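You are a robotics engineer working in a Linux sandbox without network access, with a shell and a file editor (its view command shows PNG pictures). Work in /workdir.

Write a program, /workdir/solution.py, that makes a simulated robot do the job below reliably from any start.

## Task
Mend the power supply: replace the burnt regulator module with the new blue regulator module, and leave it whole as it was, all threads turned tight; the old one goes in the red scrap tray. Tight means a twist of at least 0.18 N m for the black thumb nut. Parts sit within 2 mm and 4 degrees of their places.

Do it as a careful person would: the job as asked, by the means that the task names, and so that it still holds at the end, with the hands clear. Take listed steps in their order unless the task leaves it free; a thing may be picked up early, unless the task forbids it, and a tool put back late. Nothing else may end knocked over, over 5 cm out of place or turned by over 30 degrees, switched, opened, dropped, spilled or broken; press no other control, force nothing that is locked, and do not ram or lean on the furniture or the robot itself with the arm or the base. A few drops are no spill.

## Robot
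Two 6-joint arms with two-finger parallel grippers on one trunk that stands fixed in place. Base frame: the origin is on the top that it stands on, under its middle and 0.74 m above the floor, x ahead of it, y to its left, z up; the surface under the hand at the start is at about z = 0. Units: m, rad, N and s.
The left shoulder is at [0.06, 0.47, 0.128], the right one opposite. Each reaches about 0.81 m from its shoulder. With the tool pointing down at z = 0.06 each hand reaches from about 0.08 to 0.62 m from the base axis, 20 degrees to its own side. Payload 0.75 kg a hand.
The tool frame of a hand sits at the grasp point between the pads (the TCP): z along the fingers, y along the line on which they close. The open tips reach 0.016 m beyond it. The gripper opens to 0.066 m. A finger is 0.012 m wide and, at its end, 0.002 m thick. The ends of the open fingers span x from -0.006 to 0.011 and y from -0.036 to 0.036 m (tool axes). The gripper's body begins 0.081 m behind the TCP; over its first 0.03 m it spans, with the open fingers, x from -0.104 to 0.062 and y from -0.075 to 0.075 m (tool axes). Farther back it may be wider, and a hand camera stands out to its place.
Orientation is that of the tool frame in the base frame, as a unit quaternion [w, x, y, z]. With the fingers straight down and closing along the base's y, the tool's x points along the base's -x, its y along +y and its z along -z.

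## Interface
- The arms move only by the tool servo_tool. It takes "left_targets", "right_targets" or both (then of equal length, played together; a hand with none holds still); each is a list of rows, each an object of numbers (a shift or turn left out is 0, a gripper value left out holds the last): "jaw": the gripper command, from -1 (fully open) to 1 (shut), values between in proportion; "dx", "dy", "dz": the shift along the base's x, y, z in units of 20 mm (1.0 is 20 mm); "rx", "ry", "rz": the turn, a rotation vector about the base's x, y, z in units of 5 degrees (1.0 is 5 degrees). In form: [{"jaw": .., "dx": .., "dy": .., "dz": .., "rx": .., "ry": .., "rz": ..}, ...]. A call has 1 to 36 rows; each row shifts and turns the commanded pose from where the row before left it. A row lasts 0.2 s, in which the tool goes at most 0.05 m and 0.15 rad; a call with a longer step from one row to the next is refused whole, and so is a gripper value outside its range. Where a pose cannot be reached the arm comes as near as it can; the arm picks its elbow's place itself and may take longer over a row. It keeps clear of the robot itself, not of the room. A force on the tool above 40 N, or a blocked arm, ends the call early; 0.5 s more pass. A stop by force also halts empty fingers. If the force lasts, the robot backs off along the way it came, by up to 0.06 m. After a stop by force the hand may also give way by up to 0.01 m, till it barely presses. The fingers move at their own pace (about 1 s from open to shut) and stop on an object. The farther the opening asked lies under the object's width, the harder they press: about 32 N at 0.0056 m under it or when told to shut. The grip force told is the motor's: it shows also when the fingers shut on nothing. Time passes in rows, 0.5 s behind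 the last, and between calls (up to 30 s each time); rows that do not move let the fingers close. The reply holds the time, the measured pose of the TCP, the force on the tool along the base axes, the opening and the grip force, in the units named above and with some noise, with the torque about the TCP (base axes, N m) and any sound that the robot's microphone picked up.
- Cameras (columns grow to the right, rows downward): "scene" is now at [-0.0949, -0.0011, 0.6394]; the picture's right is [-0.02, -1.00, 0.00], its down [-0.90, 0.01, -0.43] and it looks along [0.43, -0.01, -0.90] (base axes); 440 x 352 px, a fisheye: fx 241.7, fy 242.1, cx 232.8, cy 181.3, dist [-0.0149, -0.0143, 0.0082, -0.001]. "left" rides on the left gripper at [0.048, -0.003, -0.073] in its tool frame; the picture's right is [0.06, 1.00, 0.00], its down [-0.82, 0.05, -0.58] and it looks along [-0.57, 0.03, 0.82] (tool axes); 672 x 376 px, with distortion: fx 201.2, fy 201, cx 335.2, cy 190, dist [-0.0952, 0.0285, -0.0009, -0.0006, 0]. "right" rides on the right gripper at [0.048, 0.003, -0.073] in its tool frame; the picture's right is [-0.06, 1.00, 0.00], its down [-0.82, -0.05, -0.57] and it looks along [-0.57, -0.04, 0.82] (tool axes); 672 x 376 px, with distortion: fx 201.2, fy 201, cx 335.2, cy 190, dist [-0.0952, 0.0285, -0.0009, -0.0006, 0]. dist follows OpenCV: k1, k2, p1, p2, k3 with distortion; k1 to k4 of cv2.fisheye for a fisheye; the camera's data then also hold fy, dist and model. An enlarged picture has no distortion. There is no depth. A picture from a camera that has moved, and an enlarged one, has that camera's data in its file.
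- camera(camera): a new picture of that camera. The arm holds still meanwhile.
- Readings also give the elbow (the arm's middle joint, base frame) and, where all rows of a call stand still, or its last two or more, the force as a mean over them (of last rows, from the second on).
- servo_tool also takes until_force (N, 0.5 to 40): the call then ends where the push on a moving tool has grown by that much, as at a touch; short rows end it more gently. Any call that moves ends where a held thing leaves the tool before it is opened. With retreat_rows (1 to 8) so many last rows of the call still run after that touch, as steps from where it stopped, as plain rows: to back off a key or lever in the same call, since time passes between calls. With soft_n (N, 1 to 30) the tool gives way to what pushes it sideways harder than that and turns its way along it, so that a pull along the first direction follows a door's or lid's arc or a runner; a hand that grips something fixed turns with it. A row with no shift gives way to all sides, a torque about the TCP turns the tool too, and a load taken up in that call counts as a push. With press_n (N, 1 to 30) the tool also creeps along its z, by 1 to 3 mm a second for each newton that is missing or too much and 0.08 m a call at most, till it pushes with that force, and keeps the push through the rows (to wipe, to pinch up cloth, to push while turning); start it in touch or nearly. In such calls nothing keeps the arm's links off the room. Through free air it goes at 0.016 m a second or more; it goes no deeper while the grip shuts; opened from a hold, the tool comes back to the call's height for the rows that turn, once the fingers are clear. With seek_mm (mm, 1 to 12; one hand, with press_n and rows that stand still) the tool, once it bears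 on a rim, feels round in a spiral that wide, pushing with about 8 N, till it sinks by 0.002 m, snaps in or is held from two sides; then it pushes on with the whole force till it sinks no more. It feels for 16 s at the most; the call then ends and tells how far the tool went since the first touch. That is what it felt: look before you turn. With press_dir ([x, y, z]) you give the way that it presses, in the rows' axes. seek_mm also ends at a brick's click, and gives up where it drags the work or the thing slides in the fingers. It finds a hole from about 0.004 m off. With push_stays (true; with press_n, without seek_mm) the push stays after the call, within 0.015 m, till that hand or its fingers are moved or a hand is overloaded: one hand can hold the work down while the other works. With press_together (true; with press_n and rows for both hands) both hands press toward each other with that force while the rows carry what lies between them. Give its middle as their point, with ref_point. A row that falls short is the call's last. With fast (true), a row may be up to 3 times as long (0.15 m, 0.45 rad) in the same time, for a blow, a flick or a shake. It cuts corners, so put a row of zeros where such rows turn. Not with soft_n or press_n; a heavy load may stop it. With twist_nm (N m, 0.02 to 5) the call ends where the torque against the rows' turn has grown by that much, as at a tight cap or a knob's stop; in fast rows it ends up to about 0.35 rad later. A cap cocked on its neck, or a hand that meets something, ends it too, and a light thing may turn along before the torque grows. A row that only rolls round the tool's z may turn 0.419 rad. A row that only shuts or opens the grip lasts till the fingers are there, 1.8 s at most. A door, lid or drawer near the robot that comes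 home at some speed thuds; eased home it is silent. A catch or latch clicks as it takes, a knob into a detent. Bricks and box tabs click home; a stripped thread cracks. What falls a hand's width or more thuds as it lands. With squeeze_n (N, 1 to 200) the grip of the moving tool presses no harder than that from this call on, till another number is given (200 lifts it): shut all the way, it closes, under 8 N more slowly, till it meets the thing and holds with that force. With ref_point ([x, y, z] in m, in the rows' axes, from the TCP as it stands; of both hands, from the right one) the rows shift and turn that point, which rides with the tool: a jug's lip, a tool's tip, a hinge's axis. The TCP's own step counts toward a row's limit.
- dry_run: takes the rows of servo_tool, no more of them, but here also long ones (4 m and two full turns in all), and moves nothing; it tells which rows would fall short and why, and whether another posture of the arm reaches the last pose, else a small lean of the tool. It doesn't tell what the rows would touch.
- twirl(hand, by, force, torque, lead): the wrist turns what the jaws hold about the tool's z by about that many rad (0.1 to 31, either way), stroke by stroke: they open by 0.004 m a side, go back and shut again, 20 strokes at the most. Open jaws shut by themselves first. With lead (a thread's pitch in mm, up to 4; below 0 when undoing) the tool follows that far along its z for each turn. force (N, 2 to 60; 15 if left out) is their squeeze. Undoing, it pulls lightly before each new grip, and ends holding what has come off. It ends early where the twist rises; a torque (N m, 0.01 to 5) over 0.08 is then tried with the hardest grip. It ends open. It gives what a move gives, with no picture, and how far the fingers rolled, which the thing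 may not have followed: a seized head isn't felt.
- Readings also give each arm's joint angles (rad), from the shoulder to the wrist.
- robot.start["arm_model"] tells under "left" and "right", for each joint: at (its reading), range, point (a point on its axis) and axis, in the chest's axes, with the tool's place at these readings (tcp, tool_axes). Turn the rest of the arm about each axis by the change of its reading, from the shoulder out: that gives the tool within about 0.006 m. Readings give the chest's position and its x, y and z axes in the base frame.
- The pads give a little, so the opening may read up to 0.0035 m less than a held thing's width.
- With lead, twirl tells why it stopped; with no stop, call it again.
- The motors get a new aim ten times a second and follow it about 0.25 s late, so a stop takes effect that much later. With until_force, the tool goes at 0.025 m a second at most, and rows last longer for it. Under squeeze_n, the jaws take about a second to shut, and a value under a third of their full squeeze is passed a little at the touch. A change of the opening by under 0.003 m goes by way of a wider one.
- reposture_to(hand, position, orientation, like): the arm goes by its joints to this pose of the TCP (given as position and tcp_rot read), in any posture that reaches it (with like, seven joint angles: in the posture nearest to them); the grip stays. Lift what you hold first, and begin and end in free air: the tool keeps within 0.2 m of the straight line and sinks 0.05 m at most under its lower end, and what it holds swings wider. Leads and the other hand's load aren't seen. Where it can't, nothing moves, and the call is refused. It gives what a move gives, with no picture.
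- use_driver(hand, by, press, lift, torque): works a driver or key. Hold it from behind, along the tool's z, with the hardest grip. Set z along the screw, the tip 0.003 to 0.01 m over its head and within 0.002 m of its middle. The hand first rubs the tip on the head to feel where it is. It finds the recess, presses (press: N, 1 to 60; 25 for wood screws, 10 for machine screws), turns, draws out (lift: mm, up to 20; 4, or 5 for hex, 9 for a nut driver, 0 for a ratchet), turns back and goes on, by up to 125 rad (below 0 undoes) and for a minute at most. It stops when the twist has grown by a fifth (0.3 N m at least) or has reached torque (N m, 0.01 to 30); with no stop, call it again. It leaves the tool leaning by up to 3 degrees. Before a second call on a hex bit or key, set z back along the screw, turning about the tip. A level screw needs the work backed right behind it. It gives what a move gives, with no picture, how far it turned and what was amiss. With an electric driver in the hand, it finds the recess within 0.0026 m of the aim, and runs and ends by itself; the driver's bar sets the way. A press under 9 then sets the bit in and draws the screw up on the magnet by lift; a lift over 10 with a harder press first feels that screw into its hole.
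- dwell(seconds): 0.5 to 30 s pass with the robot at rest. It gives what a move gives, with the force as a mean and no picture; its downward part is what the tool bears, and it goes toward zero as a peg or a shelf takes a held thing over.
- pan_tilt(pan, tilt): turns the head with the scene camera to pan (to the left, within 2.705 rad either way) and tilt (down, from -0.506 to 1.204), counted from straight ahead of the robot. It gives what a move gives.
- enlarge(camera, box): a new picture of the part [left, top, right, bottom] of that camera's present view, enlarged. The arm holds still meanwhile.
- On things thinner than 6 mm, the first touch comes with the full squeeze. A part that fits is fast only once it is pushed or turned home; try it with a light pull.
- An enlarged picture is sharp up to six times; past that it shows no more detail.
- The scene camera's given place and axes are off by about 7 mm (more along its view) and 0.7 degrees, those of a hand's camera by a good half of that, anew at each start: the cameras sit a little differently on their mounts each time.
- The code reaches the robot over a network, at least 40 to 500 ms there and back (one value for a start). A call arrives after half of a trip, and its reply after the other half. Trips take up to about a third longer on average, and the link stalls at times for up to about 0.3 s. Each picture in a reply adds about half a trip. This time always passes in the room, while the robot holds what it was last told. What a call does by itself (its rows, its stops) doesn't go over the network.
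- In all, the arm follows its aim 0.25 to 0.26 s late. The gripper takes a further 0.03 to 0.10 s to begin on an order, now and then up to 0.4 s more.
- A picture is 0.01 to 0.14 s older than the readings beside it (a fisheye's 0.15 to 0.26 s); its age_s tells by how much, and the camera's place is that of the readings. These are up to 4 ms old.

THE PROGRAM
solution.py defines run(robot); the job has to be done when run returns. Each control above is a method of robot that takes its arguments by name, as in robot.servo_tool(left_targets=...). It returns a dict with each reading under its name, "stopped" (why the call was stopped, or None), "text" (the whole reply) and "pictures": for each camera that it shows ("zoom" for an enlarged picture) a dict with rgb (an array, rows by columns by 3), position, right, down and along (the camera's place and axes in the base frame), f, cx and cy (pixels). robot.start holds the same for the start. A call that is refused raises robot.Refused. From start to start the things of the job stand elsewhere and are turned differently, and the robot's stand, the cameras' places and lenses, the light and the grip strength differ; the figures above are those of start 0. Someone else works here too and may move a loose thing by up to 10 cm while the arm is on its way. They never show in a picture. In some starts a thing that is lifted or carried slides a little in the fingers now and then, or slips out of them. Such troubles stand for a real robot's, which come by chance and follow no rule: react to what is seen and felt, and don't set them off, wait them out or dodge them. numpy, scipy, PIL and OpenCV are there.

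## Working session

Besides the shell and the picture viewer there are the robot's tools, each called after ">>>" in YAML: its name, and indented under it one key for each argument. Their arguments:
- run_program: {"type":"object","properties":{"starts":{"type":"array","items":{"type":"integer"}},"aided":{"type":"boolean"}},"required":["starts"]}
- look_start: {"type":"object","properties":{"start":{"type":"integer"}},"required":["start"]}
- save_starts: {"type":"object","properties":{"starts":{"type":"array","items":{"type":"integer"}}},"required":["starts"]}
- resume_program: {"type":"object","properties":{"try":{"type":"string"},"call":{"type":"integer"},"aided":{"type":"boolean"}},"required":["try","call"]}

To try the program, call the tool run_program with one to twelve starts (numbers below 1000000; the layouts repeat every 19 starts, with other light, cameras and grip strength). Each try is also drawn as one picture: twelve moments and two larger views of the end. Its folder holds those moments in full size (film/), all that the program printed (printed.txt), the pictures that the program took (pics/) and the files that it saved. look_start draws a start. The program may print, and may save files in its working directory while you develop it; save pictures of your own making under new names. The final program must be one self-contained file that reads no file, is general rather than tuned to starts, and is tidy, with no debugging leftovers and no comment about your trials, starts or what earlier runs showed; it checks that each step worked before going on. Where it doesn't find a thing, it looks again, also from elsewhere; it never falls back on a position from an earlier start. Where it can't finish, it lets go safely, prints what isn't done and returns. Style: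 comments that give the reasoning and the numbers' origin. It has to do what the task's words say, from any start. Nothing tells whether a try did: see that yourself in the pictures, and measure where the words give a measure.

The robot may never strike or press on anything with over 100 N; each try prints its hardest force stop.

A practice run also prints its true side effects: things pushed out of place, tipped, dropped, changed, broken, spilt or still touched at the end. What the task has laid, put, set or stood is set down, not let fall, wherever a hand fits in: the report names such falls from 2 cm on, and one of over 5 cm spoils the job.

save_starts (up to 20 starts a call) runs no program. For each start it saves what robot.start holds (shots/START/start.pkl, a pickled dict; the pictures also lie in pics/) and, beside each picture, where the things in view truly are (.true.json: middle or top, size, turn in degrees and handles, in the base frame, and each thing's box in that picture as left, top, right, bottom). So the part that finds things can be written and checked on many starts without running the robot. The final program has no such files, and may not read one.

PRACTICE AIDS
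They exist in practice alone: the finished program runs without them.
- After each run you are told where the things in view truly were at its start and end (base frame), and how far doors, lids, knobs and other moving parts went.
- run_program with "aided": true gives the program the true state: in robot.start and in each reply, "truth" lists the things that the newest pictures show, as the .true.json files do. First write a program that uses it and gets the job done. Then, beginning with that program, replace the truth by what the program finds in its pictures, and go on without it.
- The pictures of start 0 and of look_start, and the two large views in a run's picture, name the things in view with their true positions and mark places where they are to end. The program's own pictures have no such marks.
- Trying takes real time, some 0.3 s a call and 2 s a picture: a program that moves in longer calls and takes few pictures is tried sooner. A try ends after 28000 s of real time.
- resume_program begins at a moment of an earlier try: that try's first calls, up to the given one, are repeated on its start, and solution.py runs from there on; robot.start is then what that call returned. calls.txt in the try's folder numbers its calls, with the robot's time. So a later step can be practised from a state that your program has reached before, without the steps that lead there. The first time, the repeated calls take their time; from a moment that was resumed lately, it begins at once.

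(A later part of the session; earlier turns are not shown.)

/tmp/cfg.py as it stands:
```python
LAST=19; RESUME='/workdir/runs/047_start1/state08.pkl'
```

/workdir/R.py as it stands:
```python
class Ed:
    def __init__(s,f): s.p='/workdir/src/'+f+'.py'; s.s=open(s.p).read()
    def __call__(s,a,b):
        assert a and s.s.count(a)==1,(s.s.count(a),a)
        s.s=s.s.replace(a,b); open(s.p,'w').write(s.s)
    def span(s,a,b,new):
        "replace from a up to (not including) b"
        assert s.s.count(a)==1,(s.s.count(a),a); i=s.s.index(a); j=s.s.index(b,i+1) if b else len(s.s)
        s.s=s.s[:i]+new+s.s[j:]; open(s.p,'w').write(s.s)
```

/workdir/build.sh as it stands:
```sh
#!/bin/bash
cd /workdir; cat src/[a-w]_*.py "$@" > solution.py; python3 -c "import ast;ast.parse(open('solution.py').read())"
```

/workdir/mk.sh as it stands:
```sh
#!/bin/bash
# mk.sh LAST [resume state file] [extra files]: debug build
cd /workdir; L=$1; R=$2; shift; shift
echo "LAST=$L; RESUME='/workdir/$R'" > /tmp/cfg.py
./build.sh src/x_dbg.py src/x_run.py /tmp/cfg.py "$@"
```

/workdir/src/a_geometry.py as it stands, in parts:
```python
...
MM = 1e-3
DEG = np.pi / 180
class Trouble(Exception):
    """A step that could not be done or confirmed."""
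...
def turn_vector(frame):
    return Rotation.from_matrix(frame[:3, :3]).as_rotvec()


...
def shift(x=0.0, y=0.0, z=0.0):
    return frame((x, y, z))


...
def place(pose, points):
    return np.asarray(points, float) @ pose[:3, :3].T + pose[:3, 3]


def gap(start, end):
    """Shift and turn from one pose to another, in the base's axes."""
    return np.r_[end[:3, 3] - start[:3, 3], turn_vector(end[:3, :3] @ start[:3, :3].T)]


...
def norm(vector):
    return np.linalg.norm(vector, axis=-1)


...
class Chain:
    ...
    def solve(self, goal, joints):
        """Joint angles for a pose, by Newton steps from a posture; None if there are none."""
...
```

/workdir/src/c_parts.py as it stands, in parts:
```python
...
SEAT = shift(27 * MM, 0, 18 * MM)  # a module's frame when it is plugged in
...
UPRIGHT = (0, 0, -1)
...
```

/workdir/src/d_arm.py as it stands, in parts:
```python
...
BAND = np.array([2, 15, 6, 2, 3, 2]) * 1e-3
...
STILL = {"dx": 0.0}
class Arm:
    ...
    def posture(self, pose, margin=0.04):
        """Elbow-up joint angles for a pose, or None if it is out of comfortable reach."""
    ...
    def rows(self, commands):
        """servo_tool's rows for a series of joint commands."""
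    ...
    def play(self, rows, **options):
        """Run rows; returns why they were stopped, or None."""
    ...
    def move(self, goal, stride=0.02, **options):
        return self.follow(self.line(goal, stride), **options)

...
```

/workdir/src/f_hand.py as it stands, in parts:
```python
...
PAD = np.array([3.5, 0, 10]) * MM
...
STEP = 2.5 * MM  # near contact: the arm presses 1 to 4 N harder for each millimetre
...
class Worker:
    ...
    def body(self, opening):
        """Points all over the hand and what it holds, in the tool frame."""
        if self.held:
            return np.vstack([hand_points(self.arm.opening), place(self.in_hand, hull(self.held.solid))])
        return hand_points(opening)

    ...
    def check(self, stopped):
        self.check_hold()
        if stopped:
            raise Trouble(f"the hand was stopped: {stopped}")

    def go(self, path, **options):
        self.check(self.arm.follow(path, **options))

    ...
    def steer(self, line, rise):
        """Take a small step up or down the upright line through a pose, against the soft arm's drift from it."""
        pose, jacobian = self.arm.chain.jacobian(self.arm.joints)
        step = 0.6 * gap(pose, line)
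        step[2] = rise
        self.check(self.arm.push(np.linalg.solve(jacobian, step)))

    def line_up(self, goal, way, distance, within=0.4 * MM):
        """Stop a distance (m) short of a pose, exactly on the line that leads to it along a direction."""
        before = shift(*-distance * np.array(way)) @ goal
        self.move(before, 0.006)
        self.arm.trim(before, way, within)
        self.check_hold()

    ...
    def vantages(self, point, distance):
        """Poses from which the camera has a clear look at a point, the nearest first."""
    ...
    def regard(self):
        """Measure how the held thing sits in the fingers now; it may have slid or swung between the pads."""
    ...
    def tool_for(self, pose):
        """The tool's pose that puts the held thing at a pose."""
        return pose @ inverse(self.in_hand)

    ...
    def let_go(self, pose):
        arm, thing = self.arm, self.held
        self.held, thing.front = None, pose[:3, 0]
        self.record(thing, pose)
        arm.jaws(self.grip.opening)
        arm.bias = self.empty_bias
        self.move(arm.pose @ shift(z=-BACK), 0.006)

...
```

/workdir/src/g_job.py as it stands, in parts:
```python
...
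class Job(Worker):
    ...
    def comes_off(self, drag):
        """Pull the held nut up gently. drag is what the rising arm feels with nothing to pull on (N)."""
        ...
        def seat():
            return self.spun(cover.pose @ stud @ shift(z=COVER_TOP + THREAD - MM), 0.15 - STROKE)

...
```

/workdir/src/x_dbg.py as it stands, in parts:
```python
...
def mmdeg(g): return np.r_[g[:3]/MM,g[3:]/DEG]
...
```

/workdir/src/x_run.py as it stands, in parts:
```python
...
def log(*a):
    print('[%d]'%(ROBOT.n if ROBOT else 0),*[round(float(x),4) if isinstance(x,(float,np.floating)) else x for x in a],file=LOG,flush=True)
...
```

View /workdir/runs/047_start1/film.png

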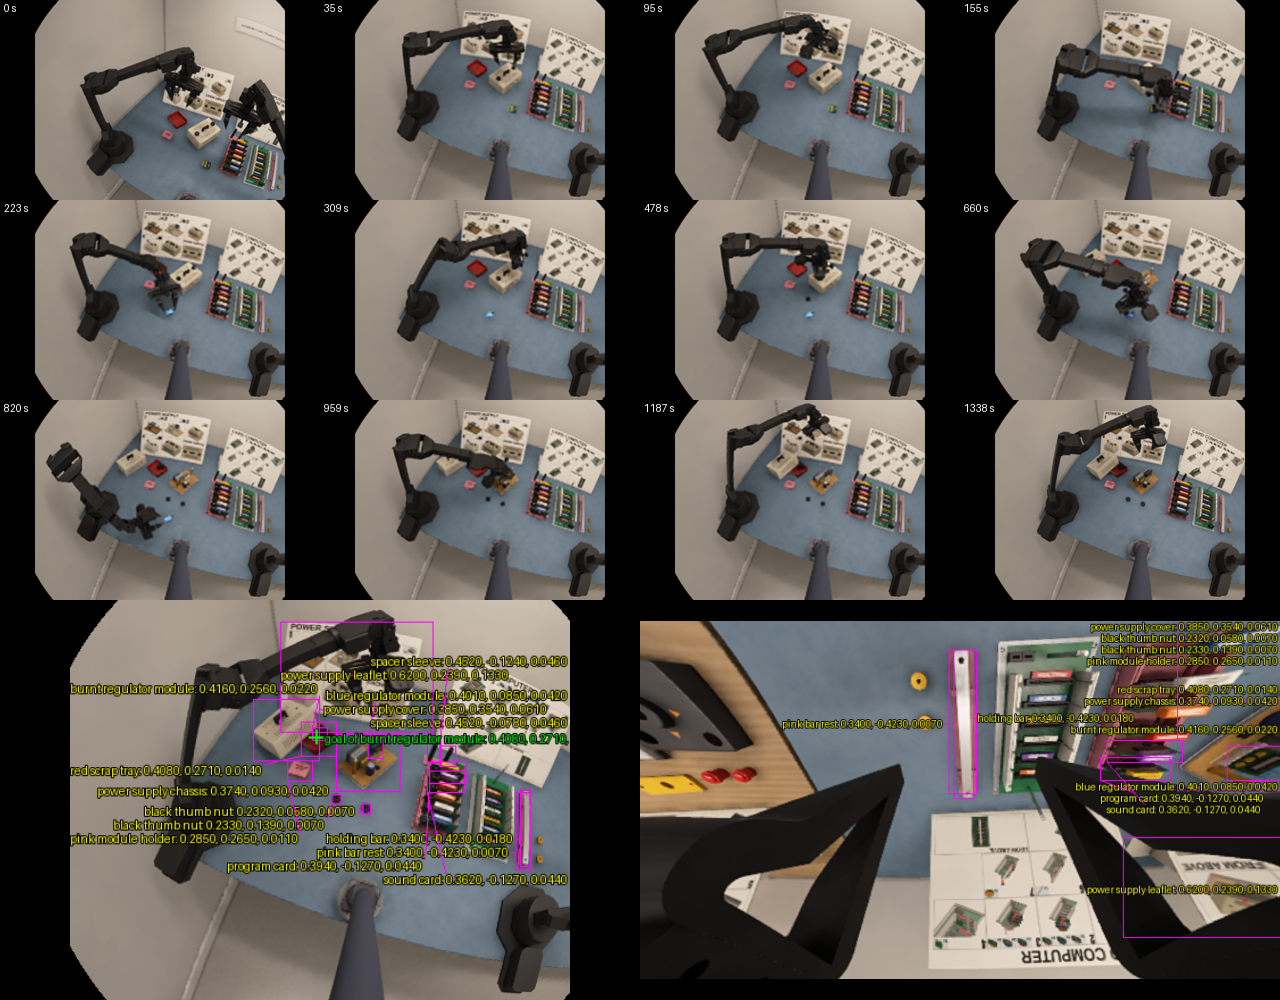

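```bash
cd /workdir && ./L 047 649 | head -60
```

```text
[649] fit the new module 251 0.83 0.76 [ 0.87 -1.24 -0.16 0.35 0.36 -0.15]
[649] fit the new module 244 0.81 0.76 [ 0.71 -1.23 -4.69 0.22 0.3 -0.16]
[649] seated [ 1.31 -0.75 -0.16 0.16 0.48 -0.15]
[649] ===== 8 put the cover on 1041.0 cpu 20.926
[649] travel 4 24 18
[653] fit the chassis 802 0.92 0.81 [-0.49 0.33 -0.11 0.12 0.03 0.11]
[653] truth the chassis [361.54 92.81 41.59] off [-12.46 -0.19 -0.41] yaw -26.0
[653] travel 1 16 16
[656] fit cover (312, 312, [-0.5 , -0.3 , 0.11, -0.09, 0.32, -0.01]))
[656] truth the cover [380.68 438.94 45.73] off [-13.32 -0.06 1.73] yaw -27.0
[657] travel 5 10 10
[660] fit cover (200, 200, [ 0.09, 0.67, -0.79, 0.3 , -0.15, 0.04]))
[660] truth the cover [380.63 439.33 44.94] off [-13.37 0.33 0.94] yaw -27.0
[667] at [ 0.5 -0.48 -0.31 0.03 -0.12 -0.12]
[669] grasp the cover 0.0137 32.9
[672] fit cover (165, 165, [-0.55, -0.05, 0.11, -0.13, 0.09, -0.13]))
[672] in hand the cover [ 0.6 -0.15 -0.62 0.35 0.09 0.02]
[672] truth the cover [379.3 439.56 81.16] off [-12.7 0.56 1.16] yaw -27.0
[672] travel 6 13 5
[673] !! servo_tool ['heard: thud'] stopped in row 12 (left hand): the held thing left the tool; the commanded pose is now the measured one
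[673] TROUBLE the cover slipped out of the fingers 8 ['y", line 1970, in put_cover_on', 'tion.py", line 1247, in locate', 'ion.py", line 1237, in inspect', 'tion.py", line 1080, in travel', 
[674] travel 1 12 18
[678] fit the chassis 732 0.91 0.82 [-0.06 -0.12 -0.02 0.09 0.01 -0.08]
[678] truth the chassis [361.49 92.63 41.57] off [-12.51 -0.37 -0.43] yaw -26.0
[678] travel 1 9 18
[714] survey 10
[714] candidate the cover 0.51 [548.73 138.52 44.25]
[714] travel 1 13 18
[717] fit cover None
[717] fit cover None
[717] travel 1 20 18
[720] fit cover None
[720] fit cover None
[720] candidate the cover 0.48 [512.34 351.89 44.25]
[720] travel 1 10 18
[723] fit cover None
[723] fit cover None
[723] travel 1 20 18
[726] fit cover None
[726] fit cover None
[726] candidate the cover 0.41 [382.57 107.26 44.25]
[726] travel 1 13 18
[729] fit cover None
[729] fit cover None
[729] travel 1 20 18
[732] fit cover None
[732] fit cover None
[732] candidate the cover 0.39 [-46.41 116.27 44.25]
[732] travel 16 35 -22
[732] TROUBLE no clear way for the hand 6 ['y", line 1958, in put_cover_on', 'tion.py", line 1254, in locate', 'n.py", line 1254, in <genexpr>', 'ion.py", line 1237, in inspect', 'tion.py", 
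[732] travel 1 5 18
[735] fit the chassis 820 0.9 0.8 [-0.12 0.03 -0.03 0.06 -0.02 0.02]
[735] truth the chassis [361.36 92.62 41.54] off [-12.64 -0.38 -0.46] yaw -26.0
[735] candidate the cover 0.51 [548.73 138.52 44.25]
[735] travel 1 10 18
[738] fit cover None
[738] fit cover None
[738] travel 1 20 18
[741] fit cover None
[741] fit cover None
```

```bash
cd /workdir
python3 - <<'E'
import sys; sys.path.insert(0,'/workdir')
from R import Ed
r=Ed('d_arm')
r.span('''        wrench = np.r_[reply''','''        self.snapped''','''        force, torque = (np.array(reply[self.side + name]) for name in ("_wrist_force", "_wrist_torque"))
        self.twist = -torque @ pose[:3, 2]  # against a roll about z
        # The upward force on the tool, less what the joints' friction (measured: 1.5 N m) accounts for.
        drag = 1.5 / norm((pose[:3, 3] - self.chain.points[1])[:2])
        self.load = force[2] - np.clip(force[2], -drag, drag)
        self.force, self.torque = force, torque  #D
''')
r.span('''    def push(self, change):''','''    def relax''','''    def steer(self, line, rise):
        """Take a small step up or down the upright line through a pose, against the drift from it.

        The step is added to the command as it stands, so a pressure on the work is kept.
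        """
        pose, jacobian = self.chain.jacobian(self.joints)
        step = 0.55 * gap(pose, line)
        step[2] = rise
        change = np.linalg.solve(jacobian, step)
        way = np.where(np.abs(change) > 7e-4, np.sign(change), self.way)
        command, self.way = self.command + change + 0.5 * (way - self.way) * BAND * (1, 0, 1, 1, 1, 1), way
        return self.play(self.rows([command]) + [STILL])

''')
r=Ed('f_hand')
r.span('''    def steer(self, line, rise):''','''    def line_up''','')
r.span('''        self.line_up(goal, UPRIGHT, 0.01, 0.8 * MM)''','''    def let_go''','''        self.move(shift(z=0.01) @ goal, 0.006)
        self.lower(goal)
        self.let_go(pose)

    def lower(self, goal, force=4):
        """Go down to a pose in small steps till the hand bears with a force (N); returns the height left."""
        arm = self.arm
        for _ in range(30):
            self.check(arm.steer(goal, -STEP))
            height = gap(goal, arm.pose)[2]
            log('down', mmdeg(gap(goal, arm.pose)), arm.force, arm.load)  #D
            if arm.snapped or height < -7 * MM or arm.load > force:
                break
        return height

    def insert(self, pose, entry, push):
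        """Put the held part into a close fit that begins at a height (m) over its pose.

        push(goal) lowers the tool and tells whether the part went in. The arm scatters by half a
        millimetre, so a part that catches is tried at the same place again, and then round about.
        """
        angles = np.array([0, 3, 1, 4, 2, 5]) * np.pi / 3
        for x, y in [(0, 0)] * 3 + list(1.3 * MM * np.c_[np.sin(angles), np.cos(angles)]):
            self.move(shift(z=entry + 0.016) @ self.tool_for(pose), 0.006)
            slide = self.regard() and self.in_hand @ self.grip.pose
            if slide is None or norm(place(slide, PAD) - PAD) > 9 * MM or norm(turn_vector(slide)) > 12 * DEG:
                raise Trouble(f"{self.held.name} sits badly in the fingers")
            goal = self.tool_for(pose @ shift(x, y))
            self.move(shift(z=entry + 0.01) @ goal, 0.003)
            log('hover', x / MM, y / MM, mmdeg(gap(goal, self.arm.pose)))  #D
            if push(goal):
                return
            self.move(shift(z=entry + 0.01) @ goal, 0.003, free=False)
        raise Trouble(f"{self.held.name} does not go into its place")

''')
r('''    def travel(self, goal):
        """Go to a pose in free air by the lowest clear way: up, across and down."""
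        arm, space = self.arm, self.space()
        points = self.body(arm.opening)
        if arm.posture(goal) is None:
            raise Trouble("a pose is out of reach")
''','''    def route(self, goal):
        """The lowest clear way to a pose, up, across and down, as a joint path; None if there is none."""
        arm, space = self.arm, self.space()
        points = self.body(arm.opening)
        if arm.posture(goal) is None:
            return None
''')
r('''        if spare < -0.01:
            raise Trouble("no clear way for the hand")
        self.go(path)
''','''        return path if spare > -0.01 else None

    def travel(self, goal):
        path = self.route(goal)
        if not path:
            raise Trouble("no clear way for the hand")
        self.go(path)
''')
r('''        for pose in self.vantages(place(guess, thing.solid.middle), 0.12 + 1.3 * thing.radius)[:looks]:
            self.travel(pose)
''','''        poses = self.vantages(place(guess, thing.solid.middle), 0.12 + 1.3 * thing.radius)
        for path in itertools.islice(filter(None, map(self.route, poses[:4])), looks):
            self.go(path)
''')
r=Ed('g_job')
r('''    def comes_off(self, drag):
        """Pull the held nut up gently. drag is what the rising arm feels with nothing to pull on (N)."""''','''    def comes_off(self):
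        """Pull the held nut up gently, and tell whether it is free of its thread."""''')
r('''            self.steer(start, STEP)
            log('pull', mmdeg(gap(start, arm.pose)), arm.force, arm.load, drag)  #D
            if arm.load < drag - 6:  # at about 8 N the supply's end would come along''','''            self.check(arm.steer(start, STEP))
            log('pull', mmdeg(gap(start, arm.pose)), arm.force, arm.load)  #D
            if arm.load < -6.5:  # at about 8 N the supply's end would come along''')
r('''            start = arm.pose
            self.move(shift(z=0.012) @ start, 0.003)
            drag = arm.load
            self.move(start, 0.003, free=False)
''','')
r('self.comes_off(drag)','self.comes_off()')
r('''        # The socket's rim stands 7 mm above the seat; its contacts snap home at about 12 N.
        self.insert(chassis.pose @ SEAT, 7 * MM, 25, lambda _: arm.snapped)
''','''
        def push(goal):
            """The socket's rim stands 7 mm above the seat. Its contacts yield at 12 N and then snap."""
            if self.lower(goal, 15) < 5 * MM and not arm.snapped:
                self.lower(goal, 24)
            return arm.snapped

        self.insert(chassis.pose @ SEAT, 7 * MM, push)
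''')
r('''self.insert(chassis.pose, 0.0135, 5, lambda height: height < 3.5 * MM)''','''self.insert(chassis.pose, 0.0135, lambda goal: self.lower(goal) < 3.5 * MM)''')
r('''self.insert(seat(), 6 * MM, 5, lambda height: height < 3 * MM)''','''self.insert(seat(), 6 * MM, lambda goal: self.lower(goal) < 3 * MM)''')
E
./mk.sh 19 none
```

```text
(no output)
```

>>> run_program:
  starts: [0,3,4,5,6,7]
  aided: true

```text
start 0: the program ran to its end; ended at 1236 s after 723 calls; force stops 0; side effects: none; picture: runs/049_start0/film.png
truly, at the start (base frame, m): power supply chassis middle [0.314, 0.06, 0.042], turned -56.0 degrees; power supply cover middle [0.314, 0.06, 0.053], turned -56.0 degrees; blue regulator module middle [0.395, 0.209, 0.01], turned -114.0 degrees; black thumb nut middle [0.282, 0.109, 0.079], turned -56.0 degrees; black thumb nut middle [0.346, 0.012, 0.079], turned -56.0 degrees; red scrap tray top [0.43, 0.325, 0.004], turned -47.0 degrees; serial card middle [0.298, -0.127, 0.044], turned -90.0 degrees; video card middle [0.266, -0.127, 0.044], turned -90.0 degrees; processor card middle [0.33, -0.127, 0.044], turned -90.0 degrees; memory card middle [0.234, -0.127, 0.044], turned -90.0 degrees; sound card middle [0.362, -0.127, 0.044], turned -90.0 degrees; program card middle [0.394, -0.127, 0.044], turned -90.0 degrees; pink card holder middle [0.315, -0.127, 0.018], turned -90.0 degrees; spacer sleeve middle [0.452, -0.077, 0.046], turned 90.0 degrees; red scrap tray middle [0.43, 0.325, 0.014], turned 133.0 degrees; spacer sleeve middle [0.452, -0.123, 0.046], turned 90.0 degrees
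truly, at the end (base frame, m): power supply chassis middle [0.287, 0.077, 0.042], turned -39.0 degrees; power supply cover middle [0.286, 0.076, 0.053], turned -39.0 degrees; blue regulator module middle [0.311, 0.064, 0.041], turned -39.0 degrees; black thumb nut middle [0.241, 0.113, 0.079], turned -12.0 degrees; black thumb nut middle [0.332, 0.04, 0.079], turned 99.0 degrees; burnt regulator module middle [0.421, 0.331, 0.022], turned 56.0 degrees; red scrap tray top [0.43, 0.325, 0.004], turned -47.0 degrees; pink module holder middle [0.285, 0.266, 0.011], turned -90.0 degrees; holding bar middle [0.34, -0.422, 0.018], turned -90.0 degrees; pink bar rest middle [0.34, -0.422, 0.007], turned -90.0 degrees; red scrap tray middle [0.43, 0.325, 0.014], turned 133.0 degrees; spacer sleeve middle [0.452, -0.077, 0.046], turned 90.0 degrees; serial card middle [0.298, -0.127, 0.044], turned -90.0 degrees; video card middle [0.266, -0.127, 0.044], turned -90.0 degrees; processor card middle [0.33, -0.127, 0.044], turned -90.0 degrees; memory card middle [0.234, -0.127, 0.044], turned -90.0 degrees
a thumb nut is tightened to 0.34 N m
a thumb nut is tightened to 0.33 N m

start 3: the program ran to its end; ended at 1135 s after 736 calls; force stops 0; side effects: none; picture: runs/049_start3/film.png
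truly, at the start (base frame, m): power supply chassis middle [0.254, 0.08, 0.042], turned -64.0 degrees; power supply cover middle [0.254, 0.08, 0.053], turned -64.0 degrees; blue regulator module middle [0.407, 0.017, 0.01], turned -5.0 degrees; black thumb nut middle [0.229, 0.132, 0.079], turned -64.0 degrees; black thumb nut middle [0.279, 0.027, 0.079], turned -64.0 degrees; red scrap tray top [0.427, 0.232, 0.004], turned 79.0 degrees; serial card middle [0.298, -0.127, 0.044], turned -90.0 degrees; video card middle [0.266, -0.127, 0.044], turned -90.0 degrees; processor card middle [0.33, -0.127, 0.044], turned -90.0 degrees; memory card middle [0.234, -0.127, 0.044], turned -90.0 degrees; sound card middle [0.362, -0.127, 0.044], turned -90.0 degrees; program card middle [0.394, -0.127, 0.044], turned -90.0 degrees; pink card holder middle [0.315, -0.127, 0.018], turned -90.0 degrees; spacer sleeve middle [0.452, -0.078, 0.046], turned 90.0 degrees; spacer sleeve middle [0.452, -0.124, 0.046], turned 90.0 degrees; green blade fuse middle [0.452, -0.172, 0.024], turned -90.0 degrees
truly, at the end (base frame, m): power supply chassis middle [0.252, 0.098, 0.042], turned -90.0 degrees; power supply cover middle [0.253, 0.098, 0.053], turned -90.0 degrees; blue regulator module middle [0.257, 0.07, 0.042], turned -90.0 degrees; black thumb nut middle [0.417, 0.384, 0.007], turned -62.0 degrees; black thumb nut middle [0.1, 0.103, 0.007], turned -107.0 degrees; burnt regulator module middle [0.426, 0.227, 0.022], turned 174.0 degrees; red scrap tray top [0.428, 0.232, 0.004], turned 79.0 degrees; pink module holder middle [0.285, 0.265, 0.011], turned -90.0 degrees; holding bar middle [0.34, -0.423, 0.018], turned -90.0 degrees; memory card middle [0.234, -0.127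, 0.044], turned -90.0 degrees; pink bar rest middle [0.34, -0.423, 0.007], turned -90.0 degrees; video card middle [0.266, -0.127, 0.044], turned -90.0 degrees; serial card middle [0.298, -0.127, 0.044], turned -90.0 degrees; pink card holder middle [0.315, -0.127, 0.018], turned -90.0 degrees; processor card middle [0.33, -0.127, 0.044], turned -90.0 degrees; sound card middle [0.362, -0.127, 0.044], turned -90.0 degrees
trouble: the burnt module sticks in its socket
trouble: the cover is not where it was
trouble: the cover is not where it was
trouble: the cover is not where it was
trouble: the cover is not where it was
trouble: the cover is not where it was
trouble: the cover is not where it was
FAILED 9 fasten the first nut 736 Trouble('gave up')

start 4: the program ran to its end; ended at 1262 s after 717 calls; force stops 0; side effects: none; picture: runs/049_start4/film.png
truly, at the start (base frame, m): power supply chassis middle [0.262, 0.079, 0.042], turned -67.0 degrees; power supply cover middle [0.262, 0.079, 0.053], turned -67.0 degrees; blue regulator module middle [0.398, 0.037, 0.01], turned -116.0 degrees; black thumb nut middle [0.239, 0.132, 0.079], turned -67.0 degrees; black thumb nut middle [0.285, 0.025, 0.079], turned -67.0 degrees; red scrap tray top [0.405, 0.245, 0.004], turned -22.0 degrees; serial card middle [0.298, -0.127, 0.044], turned -90.0 degrees; video card middle [0.266, -0.127, 0.044], turned -90.0 degrees; processor card middle [0.33, -0.127, 0.044], turned -90.0 degrees; memory card middle [0.234, -0.127, 0.044], turned -90.0 degrees; sound card middle [0.362, -0.127, 0.044], turned -90.0 degrees; program card middle [0.394, -0.127, 0.044], turned -90.0 degrees; pink card holder middle [0.315, -0.127, 0.018], turned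 -90.0 degrees; spacer sleeve middle [0.452, -0.078, 0.046], turned 90.0 degrees; spacer sleeve middle [0.452, -0.124, 0.046], turned 90.0 degrees; pink module holder middle [0.285, 0.265, 0.011], turned -90.0 degrees
truly, at the end (base frame, m): power supply chassis middle [0.252, 0.086, 0.042], turned -91.0 degrees; power supply cover middle [0.253, 0.086, 0.053], turned -91.0 degrees; blue regulator module middle [0.257, 0.059, 0.041], turned -91.0 degrees; black thumb nut middle [0.138, 0.219, 0.007], turned 178.0 degrees; black thumb nut middle [0.117, 0.099, 0.007], turned 81.0 degrees; burnt regulator module middle [0.407, 0.238, 0.022], turned 163.0 degrees; red scrap tray top [0.405, 0.245, 0.004], turned -22.0 degrees; pink module holder middle [0.285, 0.265, 0.011], turned -90.0 degrees; memory card middle [0.234, -0.127, 0.044], turned -90.0 degrees; holding bar middle [0.34, -0.423, 0.018], turned -90.0 degrees; video card middle [0.266, -0.127, 0.044], turned -90.0 degrees; pink bar rest middle [0.34, -0.423, 0.007], turned -90.0 degrees; serial card middle [0.298, -0.127, 0.044], turned -90.0 degrees; pink card holder middle [0.315, -0.127, 0.018], turned -90.0 degrees; processor card middle [0.33, -0.127, 0.044], turned -90.0 degrees; red scrap tray middle [0.405, 0.245, 0.014], turned 158.0 degrees
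looking for the new module again
trouble: the cover is not where it was
trouble: the cover is not where it was
trouble: the cover is not where it was
trouble: the cover is not where it was
trouble: the cover is not where it was
trouble: the cover is not where it was
FAILED 9 fasten the first nut 717 Trouble('gave up')

start 5: the program ran to its end; ended at 193 s after 97 calls; force stops 0; side effects: none; picture: runs/049_start5/film.png
truly, at the start (base frame, m): power supply chassis middle [0.395, 0.104, 0.042], turned -59.0 degrees; power supply cover middle [0.395, 0.104, 0.053], turned -59.0 degrees; blue regulator module middle [0.309, 0.339, 0.01], turned 57.0 degrees; black thumb nut middle [0.365, 0.154, 0.079], turned -59.0 degrees; black thumb nut middle [0.425, 0.055, 0.079], turned -59.0 degrees; red scrap tray top [0.191, 0.153, 0.004], turned -142.0 degrees; serial card middle [0.298, -0.127, 0.044], turned -90.0 degrees; video card middle [0.266, -0.127, 0.044], turned -90.0 degrees; processor card middle [0.33, -0.127, 0.044], turned -90.0 degrees; memory card middle [0.234, -0.127, 0.044], turned -90.0 degrees; sound card middle [0.362, -0.127, 0.044], turned -90.0 degrees; program card middle [0.394, -0.127, 0.044], turned -90.0 degrees; pink card holder middle [0.315, -0.127, 0.018], turned -90.0 degrees; spacer sleeve middle [0.452, -0.077, 0.046], turned 90.0 degrees; spacer sleeve middle [0.452, -0.123, 0.046], turned 90.0 degrees; red scrap tray middle [0.191, 0.153, 0.014], turned 38.0 degrees
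truly, at the end (base frame, m): power supply chassis middle [0.395, 0.104, 0.042], turned -59.0 degrees; power supply cover middle [0.395, 0.104, 0.053], turned -59.0 degrees; blue regulator module middle [0.309, 0.339, 0.01], turned 57.0 degrees; black thumb nut middle [0.365, 0.154, 0.079], turned -59.0 degrees; black thumb nut middle [0.425, 0.055, 0.079], turned -59.0 degrees; red scrap tray top [0.191, 0.153, 0.004], turned -142.0 degrees; pink module holder middle [0.285, 0.266, 0.011], turned -90.0 degrees; red scrap tray middle [0.191, 0.153, 0.014], turned 38.0 degrees; holding bar middle [0.34, -0.422, 0.018], turned -90.0 degrees; pink bar rest middle [0.34, -0.422, 0.007], turned -90.0 degrees; power supply leaflet middle [0.623, 0.186, 0.133], turned -90.0 degrees; video card middle [0.266, -0.127, 0.044], turned -90.0 degrees; serial card middle [0.298, -0.127, 0.044], turned -90.0 degrees; memory card middle [0.234, -0.127, 0.044], turned -90.0 degrees; processor card middle [0.33, -0.127, 0.044], turned -90.0 degrees; sound card middle [0.362, -0.127, 0.044], turned -90.0 degrees
trouble: there is no room to turn the new module
trouble: there is no room to turn the new module
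trouble: there is no room to turn the new module
trouble: there is no room to turn the new module
trouble: there is no room to turn the new module
trouble: there is no room to turn the new module
FAILED 2 turn the new module on its side 97 Trouble('gave up')

start 6: the program ran to its end; ended at 342 s after 221 calls; force stops 0; side effects: psu nut is still touched; picture: runs/049_start6/film.png
truly, at the start (base frame, m): power supply chassis middle [0.261, 0.032, 0.042], turned -92.0 degrees; power supply cover middle [0.261, 0.032, 0.053], turned -92.0 degrees; blue regulator module middle [0.27, 0.183, 0.01], turned 144.0 degrees; black thumb nut middle [0.263, 0.09, 0.079], turned -92.0 degrees; black thumb nut middle [0.26, -0.026, 0.079], turned -92.0 degrees; red scrap tray top [0.389, 0.247, 0.004], turned 19.0 degrees; sound card middle [0.362, -0.127, 0.044], turned -90.0 degrees; processor card middle [0.33, -0.127, 0.044], turned -90.0 degrees; program card middle [0.394, -0.127, 0.044], turned -90.0 degrees; serial card middle [0.298, -0.127, 0.044], turned -90.0 degrees; video card middle [0.266, -0.127, 0.044], turned -90.0 degrees; spacer sleeve middle [0.452, -0.078, 0.046], turned 90.0 degrees; spacer sleeve middle [0.452, -0.124, 0.046], turned 90.0 degrees; memory card middle [0.234, -0.127, 0.044], turned -90.0 degrees; pink card holder middle [0.315, -0.127, 0.018], turned -90.0 degrees; green blade fuse middle [0.452, -0.172, 0.024], turned -90.0 degrees
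truly, at the end (base frame, m): power supply chassis middle [0.261, 0.033, 0.042], turned -92.0 degrees; power supply cover middle [0.261, 0.033, 0.053], turned -92.0 degrees; blue regulator module middle [0.162, 0.138, 0.018], turned 72.0 degrees; black thumb nut middle [0.263, 0.09, 0.079], turned -92.0 degrees; black thumb nut middle [0.259, -0.025, 0.114], turned 69.0 degrees; red scrap tray top [0.389, 0.247, 0.004], turned 19.0 degrees; video card middle [0.266, -0.127, 0.044], turned -90.0 degrees; memory card middle [0.234, -0.127, 0.044], turned -90.0 degrees; serial card middle [0.298, -0.127, 0.044], turned -90.0 degrees; processor card middle [0.33, -0.127, 0.044], turned -90.0 degrees; sound card middle [0.362, -0.127, 0.044], turned -90.0 degrees; pink card holder middle [0.315, -0.127, 0.018], turned -90.0 degrees; program card middle [0.394, -0.127, 0.044], turned -90.0 degrees; spacer sleeve middle [0.452, -0.124, 0.046], turned 90.0 degrees; pink peg holder middle [0.452, -0.128, 0.013], turned -90.0 degrees; green blade fuse middle [0.452, -0.172, 0.024], turned -90.0 degrees
trouble: no clear way for the hand
trouble: no clear way for the hand
trouble: no clear way for the hand
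trouble: no clear way for the hand
trouble: no clear way for the hand
trouble: no clear way for the hand
trouble: no clear way for the hand
FAILED 3 undo the first nut 221 Trouble('gave up')

start 7: the program ran to its end; ended at 174 s after 94 calls; force stops 0; side effects: none; picture: runs/049_start7/film.png
truly, at the start (base frame, m): power supply chassis middle [0.206, 0.076, 0.042], turned -94.0 degrees; power supply cover middle [0.206, 0.076, 0.053], turned -94.0 degrees; blue regulator module middle [0.244, 0.376, 0.01], turned 157.0 degrees; black thumb nut middle [0.211, 0.134, 0.079], turned -94.0 degrees; black thumb nut middle [0.202, 0.018, 0.079], turned -94.0 degrees; red scrap tray top [0.389, 0.232, 0.004], turned 10.0 degrees; holding bar middle [0.29, -0.423, 0.018], turned -90.0 degrees; pink bar rest middle [0.29, -0.423, 0.007], turned -90.0 degrees; computer leaflet middle [0.564, -0.298, 0.133], turned -90.0 degrees; pink module holder middle [0.235, 0.265, 0.011], turned -90.0 degrees; green blade fuse middle [0.402, -0.172, 0.024], turned -90.0 degrees; red scrap tray middle [0.389, 0.232, 0.014], turned -170.0 degrees; program card middle [0.344, -0.127, 0.044], turned -90.0 degrees; spacer sleeve middle [0.402, -0.124, 0.046], turned 90.0 degrees; sound card middle [0.312, -0.127, 0.044], turned -90.0 degrees; pink peg holder middle [0.402, -0.128, 0.013], turned -90.0 degrees
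truly, at the end (base frame, m): power supply chassis middle [0.206, 0.076, 0.042], turned -94.0 degrees; power supply cover middle [0.206, 0.076, 0.053], turned -94.0 degrees; blue regulator module middle [0.244, 0.376, 0.01], turned 157.0 degrees; black thumb nut middle [0.211, 0.134, 0.079], turned -94.0 degrees; black thumb nut middle [0.202, 0.018, 0.079], turned -94.0 degrees; red scrap tray top [0.389, 0.232, 0.004], turned 10.0 degrees; pink module holder middle [0.235, 0.265, 0.011], turned -90.0 degrees; red scrap tray middle [0.389, 0.232, 0.014], turned -170.0 degrees; holding bar middle [0.29, -0.423, 0.018], turned -90.0 degrees; pink bar rest middle [0.29, -0.423, 0.007], turned -90.0 degrees; computer leaflet middle [0.564, -0.298, 0.133], turned -90.0 degrees; processor card middle [0.28, -0.127, 0.044], turned -90.0 degrees; serial card middle [0.248, -0.127, 0.044], turned -90.0 degrees; sound card middle [0.312, -0.127, 0.044], turned -90.0 degrees; green blade fuse middle [0.402, -0.172, 0.024], turned -90.0 degrees; video card middle [0.216, -0.127, 0.044], turned -90.0 degrees
trouble: there is no room to turn the new module
trouble: there is no room to turn the new module
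trouble: there is no room to turn the new module
trouble: there is no room to turn the new module
trouble: there is no room to turn the new module
trouble: there is no room to turn the new module
FAILED 2 turn the new module on its side 94 Trouble('gave up')
```

```bash
cd /workdir; ./S 049
```

```text
## 049_start0
[377] !! servo_tool [heard: pop] None
[455] !! servo_tool [heard: snap] None
[591] !! servo_tool [] stopped in row 32 (left hand): the torque grew by the amount asked; the commanded pose is now the measured one
[695] !! servo_tool [] stopped in row 31 (left hand): the torque grew by the amount asked; the commanded pose is now the measured one
[723] ===== end 1235.8 cpu 46.5612
## 049_start3
[454] TROUBLE the burnt module sticks in its socket 2 [line 1883, in scrap_old_module]
[475] !! servo_tool [heard: pop] None
[544] !! servo_tool [heard: snap] None
[618] TROUBLE the cover is not where it was 5 [, line 2056, in <lambda>, .py, line 2005, in fasten_nut, n.py, line 1996, in start_nut, i, line 1281, in confirm]
[626] TROUBLE the cover is not where it was 5 [, line 2056, in <lambda>, .py, line 2005, in fasten_nut, n.py, line 1996, in start_nut, i, line 1281, in confirm]
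[668] TROUBLE the cover is not where it was 5 [, line 2056, in <lambda>, .py, line 2005, in fasten_nut, n.py, line 1996, in start_nut, i, line 1281, in confirm]
[676] TROUBLE the cover is not where it was 5 [, line 2056, in <lambda>, .py, line 2005, in fasten_nut, n.py, line 1996, in start_nut, i, line 1281, in confirm]
[714] TROUBLE the cover is not where it was 5 [, line 2056, in <lambda>, .py, line 2005, in fasten_nut, n.py, line 1996, in start_nut, i, line 1281, in confirm]
[722] TROUBLE the cover is not where it was 5 [, line 2056, in <lambda>, .py, line 2005, in fasten_nut, n.py, line 1996, in start_nut, i, line 1281, in confirm]
## 049_start4
[454] !! servo_tool [heard: pop] None
[528] !! servo_tool [heard: snap] None
[600] TROUBLE the cover is not where it was 5 [, line 2056, in <lambda>, .py, line 2005, in fasten_nut, n.py, line 1996, in start_nut, i, line 1281, in confirm]
[608] TROUBLE the cover is not where it was 5 [, line 2056, in <lambda>, .py, line 2005, in fasten_nut, n.py, line 1996, in start_nut, i, line 1281, in confirm]
[647] TROUBLE the cover is not where it was 5 [, line 2056, in <lambda>, .py, line 2005, in fasten_nut, n.py, line 1996, in start_nut, i, line 1281, in confirm]
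[655] TROUBLE the cover is not where it was 5 [, line 2056, in <lambda>, .py, line 2005, in fasten_nut, n.py, line 1996, in start_nut, i, line 1281, in confirm]
[696] TROUBLE the cover is not where it was 5 [, line 2056, in <lambda>, .py, line 2005, in fasten_nut, n.py, line 1996, in start_nut, i, line 1281, in confirm]
[704] TROUBLE the cover is not where it was 5 [, line 2056, in <lambda>, .py, line 2005, in fasten_nut, n.py, line 1996, in start_nut, i, line 1281, in confirm]
## 049_start5
[82] TROUBLE there is no room to turn the new module 2 [ line 1683, in turn_new_module]
[85] TROUBLE there is no room to turn the new module 2 [ line 1683, in turn_new_module]
[88] TROUBLE there is no room to turn the new module 2 [ line 1683, in turn_new_module]
[91] TROUBLE there is no room to turn the new module 2 [ line 1683, in turn_new_module]
[94] TROUBLE there is no room to turn the new module 2 [ line 1683, in turn_new_module]
[97] TROUBLE there is no room to turn the new module 2 [ line 1683, in turn_new_module]
## 049_start6
[209] TROUBLE no clear way for the hand 6 [, line 2050, in <lambda>, , line 1832, in undo_nut, n.py, line 1763, in lay_aside, , line 1370, in set_down, ti, line 1086, in 
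[211] TROUBLE no clear way for the hand 6 [, line 2050, in <lambda>, , line 1832, in undo_nut, n.py, line 1763, in lay_aside, , line 1370, in set_down, ti, line 1086, in 
[213] TROUBLE no clear way for the hand 5 [i, line 2071, in recover, n.py, line 1763, in lay_aside, , line 1370, in set_down, ti, line 1086, in travel]
[215] TROUBLE no clear way for the hand 6 [, line 2050, in <lambda>, , line 1832, in undo_nut, n.py, line 1763, in lay_aside, , line 1370, in set_down, ti, line 1086, in 
[217] TROUBLE no clear way for the hand 5 [i, line 2071, in recover, n.py, line 1763, in lay_aside, , line 1370, in set_down, ti, line 1086, in travel]
[219] TROUBLE no clear way for the hand 6 [, line 2050, in <lambda>, , line 1832, in undo_nut, n.py, line 1763, in lay_aside, , line 1370, in set_down, ti, line 1086, in 
[221] TROUBLE no clear way for the hand 5 [i, line 2071, in recover, n.py, line 1763, in lay_aside, , line 1370, in set_down, ti, line 1086, in travel]
## 049_start7
[79] TROUBLE there is no room to turn the new module 2 [ line 1683, in turn_new_module]
[82] TROUBLE there is no room to turn the new module 2 [ line 1683, in turn_new_module]
[85] TROUBLE there is no room to turn the new module 2 [ line 1683, in turn_new_module]
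[88] TROUBLE there is no room to turn the new module 2 [ line 1683, in turn_new_module]
[91] TROUBLE there is no room to turn the new module 2 [ line 1683, in turn_new_module]
[94] TROUBLE there is no room to turn the new module 2 [ line 1683, in turn_new_module]
```

```bash
cd /workdir && ./L 049_start0 | grep -a "down\|hover\|=====\|seated\|pull\|cover on\|twist\|!!" | grep -av "truth\|fit \|grasp" | awk '/down/{last=$0; n++; next} {if(n){print "   ("n") "last; n=0}; print}' | grep -av "pull.* 0.0$" | cut -c1-120; ./L 049_start3 440 | head -22;  ./L 049_start3 605 | head -22
```

```text
[0] ===== 0 get ready 0 cpu 0.4923
[76] ===== 1 bring the supply within reach 130.5 cpu 16.8858
[106] ===== 2 turn the new module on its side 172.7 cpu 21.0275
   (6) [130] down [ 0.22 -0.77 -0.71 -0.36 -0.13 0.09] [ 1. 0.2 12.3] 7.1151
[136] ===== 3 undo the first nut 228.8 cpu 25.3739
[210] pull [-0.51 0.47 8.23 0.39 0.12 0.02] [-2.9 3.2 -4. ] -1.1155
[213] pull [-0.5 0.56 10.43 0.4 0.12 0.04] [-0.2 1.1 -4. ] -1.115
[214] pull [-0.39 0.46 13.01 0.31 0.19 -0.02] [-1.4 0.9 -4.3] -1.4158
   (5) [227] down [-0.71 0.32 -1.16 0.03 -0.05 0.06] [ 1.2 -0.6 10. ] 5.9734
[233] ===== 4 undo the second nut 384.5 cpu 27.198
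[299] pull [ 0. 0.1 0.3 -0.01 -0.02 0.57] [-3.9 8.7 -4.3] -0.6066
[300] pull [-0.35 0.06 1.05 0.16 -0.17 0.49] [-2.2 7.6 -4.4] -0.705
[303] pull [ 0.01 -0.7 5.3 0.24 0.08 -0.09] [-0.1 0.1 -4. ] -0.3127
[304] pull [-0.34 0.09 7.62 0.41 0.09 -0.06] [-0.7 -1.3 -4.3] -0.6046
[305] pull [-0.24 -0.12 10.71 -0.06 -0.12 -0.14] [-0.5 -0.9 -3.8] -0.1066
[306] pull [-0.13 -0.59 13.05 -0.15 0.11 -0.02] [-1.4 -0.3 -4.2] -0.5111
   (5) [319] down [-0.74 0.7 -1.77 0.08 0.17 0.04] [-2.5 1.1 8.2] 4.2208
[325] ===== 5 lift the cover off 534.9 cpu 29.2793
   (6) [351] down [ 0.34 -0.29 -0.98 -0.09 -0.06 0.02] [ 2.2 -2.7 10.3] 7.2747
[360] ===== 6 put the burnt module in the scrap tray 587.3 cpu 31.3155
[377] !! servo_tool ['heard: pop'] None
   (8) [396] down [ 1.37 -0.22 -3.41 -0.44 -0.61 0.04] [-0.6 0.5 9.3] 5.378
[404] ===== 7 plug the new module in 658.9 cpu 34.5026
[441] hover 0.0 0.0 [ 0.82 -0.31 18.57 0.04 0.17 -0.06]
   (13) [454] down [ 0.55 -1.36 2.51 -0.34 -0.4 -0.05] [-3.5 0.6 14.3] 11.1137
[455] !! servo_tool ['heard: snap'] None
   (1) [455] down [ 0.59 -1.45 -1.15 -0.06 -0.24 -0.37] [-3.8 0.6 18.5] 15.3147
[462] seated [ 0.33 -0.97 -0.48 0.02 0.05 -0.07]
[462] ===== 8 put the cover on 742.5 cpu 39.1383
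[493] hover 0.0 0.0 [-0.6 0.03 24.88 0. 0.07 0.15]
   (11) [504] down [-0.31 0.24 0.01 -0.1 -0.08 -0.13] [ 1.2 -0.7 7.5] 4.2633
[510] cover on [296.35 77.54 0.21 0.14 0.1 -39.41]
[510] ===== 9 fasten the first nut 812.5 cpu 41.4625
[537] hover 0.0 0.0 [ 0.09 0.41 15.48 -0.44 0.24 0.18]
   (5) [542] down [ 0.73 -0.57 1.62 0.07 -0.2 -0.15] [ 6.7 -11. 9.2] 6.2926
[591] !! servo_tool [] stopped in row 32 (left hand): the torque grew by the amount asked; the commanded pose is now the
[598] twist 0.0376 0.0354
[599] twist 0.0091 0.0354
[600] twist 0.0317 0.0354
[601] twist 0.0367 0.0354
[602] twist -0.022 0.0354
[605] twist 0.1537 0.0242
[606] twist 0.1625 0.0241
[607] twist 0.1629 0.0241
[608] twist 0.1498 0.0239
[609] twist 0.1178 0.0233
[610] twist 0.1154 0.0233
[611] twist 0.0022 0.0229
[612] twist 0.0946 0.0223
[613] twist 0.2105 0.0224
[614] twist 0.2804 0.0223
[615] twist 0.2932 0.0223
[616] twist 0.3677 0.0223
[622] ===== 10 fasten the second nut 1029.3 cpu 44.1888
[643] hover 0.0 0.0 [-0.69 -0.54 14.71 0.18 0.03 0.15]
   (7) [650] down [ 0.07 0.59 -0.08 0.17 0.09 -0.02] [-0.6 -1. 12.4] 8.6746
[695] !! servo_tool [] stopped in row 31 (left hand): the torque grew by the amount asked; the commanded pose is now the
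[702] twist -0.0311 0.0352
[703] twist 0.0644 0.0352
[704] twist -0.0006 0.0352
[705] twist 0.0483 0.0352
[706] twist 0.0498 0.0352
[709] twist 0.2906 0.0233
[710] twist 0.2957 0.0233
[711] twist 0.2605 0.0233
[712] twist 0.3473 0.0233
[713] twist 0.3799 0.0233
[719] ===== 11 put the supply back in its place 1229.2 cpu 46.1556
[722] ===== 12 take the hand clear 1232.7 cpu 46.5022
[723] ===== end 1235.8 cpu 46.5612
[441] fit the chassis 844 0.93 0.86 [ 0.02 -0.11 0.05 -0.08 0.1 0.04]
[441] truth the chassis [255.06 90.24 41.47] off [-0.94 -2.76 -0.53] yaw -88.0
[442] travel 4 17 10
[445] fit the chassis 369 0.9 0.79 [ 0.48 0.24 0.05 -0.04 0.05 -0.05]
[445] truth the chassis [255.58 90.51 41.52] off [-0.42 -2.49 -0.48] yaw -88.0
[451] at [-0.83 0.17 -0. -0.02 -0.09 -0.21]
[453] grasp the burnt module 0.019 32.7
[454] TROUBLE the burnt module sticks in its socket 2 ['line 1883, in scrap_old_module']
[455] truth the burnt module [260.88 63.54 40.77] off [ 3.88 -5.46 -1.23] yaw -89.0
[457] travel 4 15 16
[461] fit the scrap tray 307 0.86 0.92 [-0.92 -0.06 -0.06 0.04 0.07 0.04]
[461] truth the scrap tray [427.86 228.34 13.59] off [ 0.86 -3.66 -0.41] yaw -101.0
[461] travel 1 12 18
[464] fit the chassis 460 0.57 0.8 [-2.01 2.66 0.02 -0.03 -0.01 -0.42]
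[464] fit the chassis 742 0.93 0.81 [ 1.4 0.74 0.03 -0.07 0.13 -1.24]
[464] truth the chassis [252.17 93.85 41.78] off [ 0.17 -3.15 -0.22] yaw -90.0
[465] travel 4 10 10
[468] fit the chassis 375 0.94 0.79 [-0.2 0.31 -0.06 0.03 0.02 -0.08]
[468] truth the chassis [251.99 94.14 41.72] off [-0.01 -2.86 -0.28] yaw -90.0
[471] at [ 0.71 0.23 2.11 -0.04 -0.1 0.14]
[472] at [ 1.32 0.74 -0.89 0.04 -0.03 0.15]
[474] grasp the burnt module 0.0192 32.9
[605] fit a thumb nut 110 0.91 0.78 [-0.06 -0.05 0.03 -0.05 -0. 2.4 ]
[605] truth a thumb nut [120.79 100.22 6.69] off [-0.21 -1.78 -0.31] yaw -100.0
[609] at [ 0.75 -1.84 1.38 -0.27 0.07 0.26]
[611] grasp a thumb nut 0.0224 23.0
[614] fit a thumb nut 76 0.88 0.9 [ 1.92 -1.64 -2.03 1.88 0.73 0.08]
[614] fit a thumb nut 76 0.88 0.9 [ 1.92 -1.64 -2.03 1.88 0.73 0.08]
[614] fit a thumb nut 82 0.89 0.89 [ 1.79 -1.47 -4.85 8.64 2.73 -0.08]
[614] fit a thumb nut 71 0.88 0.91 [ 1.91 -2.24 0.42 -6.72 -0.57 -0.08]
[614] fit a thumb nut 77 0.88 0.9 [ 2.07 -2.32 3.09 0.35 0.58 0.13]
[614] fit a thumb nut 60 0.7 0.89 [ 1.5 -0.32 3.52 4.85 1.7 -0.11]
[614] fit a thumb nut 68 0.75 0.91 [ 2.02 -2.39 4.91 -5.56 -0.52 0.06]
[614] fit a thumb nut 78 0.88 0.9 [ 0.99 2.58 -2.81 0.39 0.66 0.21]
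[614] fit a thumb nut 67 0.76 0.87 [ 1.21 1.06 -7.44 3.22 1.5 -0.07]
[614] fit a thumb nut 72 0.89 0.91 [ 0.88 2.46 0.11 -7.01 -0.59 0.34]
[614] fit a thumb nut 82 0.92 0.9 [ 1.11 2.11 2.6 -0.75 0.49 0.14]
[614] fit a thumb nut 63 0.72 0.87 [ 1.26 0.84 -1.76 2.69 1.39 -0.07]
[614] fit a thumb nut 77 0.9 0.9 [ 1.38 1.12 4.2 -9.42 -1.76 0.3 ]
[614] fit a thumb nut 18 0.19 0.73 [-0.15 1.15 -2.72 0.11 0.53 -0.18]
[614] fit a thumb nut 42 0.56 0.86 [ 1.83 -2.49 1.63 5.25 0.38 0.29]
[614] fit a thumb nut 22 0.22 0.73 [-0.03 0.89 -0.19 4.21 1.26 0.08]
[614] fit a thumb nut 24 0.26 0.72 [ 0.13 0.86 0.46 -2.46 -0.61 0.03]
[614] fit a thumb nut 25 0.29 0.76 [ 0.03 0.76 0.98 -1.49 -0.03 -0.05]
```

```bash
cd /workdir && ./F 049_start3 618 626 668 && ./L 049_start6 195 | head -30
```

```text
[195] fit a thumb nut 92 0.75 0.86 [ 0.18 -0.13 1.53 -0. 0.02 -0. ]
[195] nut 4.575 [ 0.63 -1.78 -2.38 -0.02 -0.08 0.51]
[196] trimmed [-0.17 -0.75 -2.67 0.17 0. 0.13]
[198] grasp a thumb nut 0.0225 22.7
[200] pull [-0.1 0.1 0.3 -0. -0. 0.49] [ 2. -3.8 1.1] 0.0
[201] pull [ 0. 0.4 1.1 0.08 -0.08 0.49] [-0.9 5.1 -2.6] 0.0
[202] pull [-0.49 0.19 7.3 0.16 0.01 0.17] [-4.1 7.8 -3.1] -0.2905
[203] pull [-0.49 0.09 7.6 0.16 0.01 0.01] [-0.4 2.9 -1.4] 0.0
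[204] pull [-0.49 0.09 7.8 0.16 0.01 -0.07] [-0.3 1.3 -1.2] 0.0
[205] pull [-0.79 0.99 9.2 0.49 0.02 -0.15] [-2. 6.6 -3.7] -0.886
[206] pull [-0.49 -0.01 12.2 0.16 0.01 -0.14] [-2.3 5.8 -3.1] -0.2915
[209] fit a thumb nut 61 0.75 0.82 [-0.04 0.22 0.27 0.21 -1.19 -0. ]
[209] in hand a thumb nut [-0.5 0.12 -3.04 1.09 -0.01 0.12]
[209] truth a thumb nut [259.47 -22.6 109.53] off [ 0.47 1.4 -0.47] yaw 69.0
[209] travel 16 33 -16
[209] TROUBLE no clear way for the hand 6 ['on.py", line 2050, in <lambda>', 'on.py", line 1832, in undo_nut', 'n.py", line 1763, in lay_aside', 'on.py", line 1370, in set_down', 'tion.py", 
[211] fit a thumb nut 67 0.81 0.8 [ 0.01 0.02 -0.04 0.05 -0.51 -0.04]
[211] in hand a thumb nut [-0.5 0.29 -3. 1.61 -0.03 0.16]
[211] truth a thumb nut [259.44 -22.93 110.41] off [ 0.44 2.07 -0.59] yaw 69.0
[211] travel 16 33 -18
[211] TROUBLE no clear way for the hand 6 ['on.py", line 2050, in <lambda>', 'on.py", line 1832, in undo_nut', 'n.py", line 1763, in lay_aside', 'on.py", line 1370, in set_down', 'tion.py", 
[213] fit a thumb nut 66 0.8 0.81 [ 0.02 -0.07 0.1 -0.12 0.01 0.03]
[213] in hand a thumb nut [-0.47 0.27 -3.1 1.59 0.09 0.12]
[213] truth a thumb nut [259.61 -23.31 111.04] off [ 0.61 1.69 -0.96] yaw 69.0
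[213] travel 16 33 -18
[213] TROUBLE no clear way for the hand 5 ['ion.py", line 2071, in recover', 'n.py", line 1763, in lay_aside', 'on.py", line 1370, in set_down', 'tion.py", line 1086, in travel']
[215] fit a thumb nut 64 0.76 0.81 [-0.02 -0.1 0.04 -0.31 -0.02 0.37]
[215] in hand a thumb nut [-0.48 0.3 -3.14 1.6 0.4 -0.25]
[215] truth a thumb nut [259.42 -23.47 111.52] off [ 0.42 1.53 -0.48] yaw 69.0
[215] travel 16 33 -18
```

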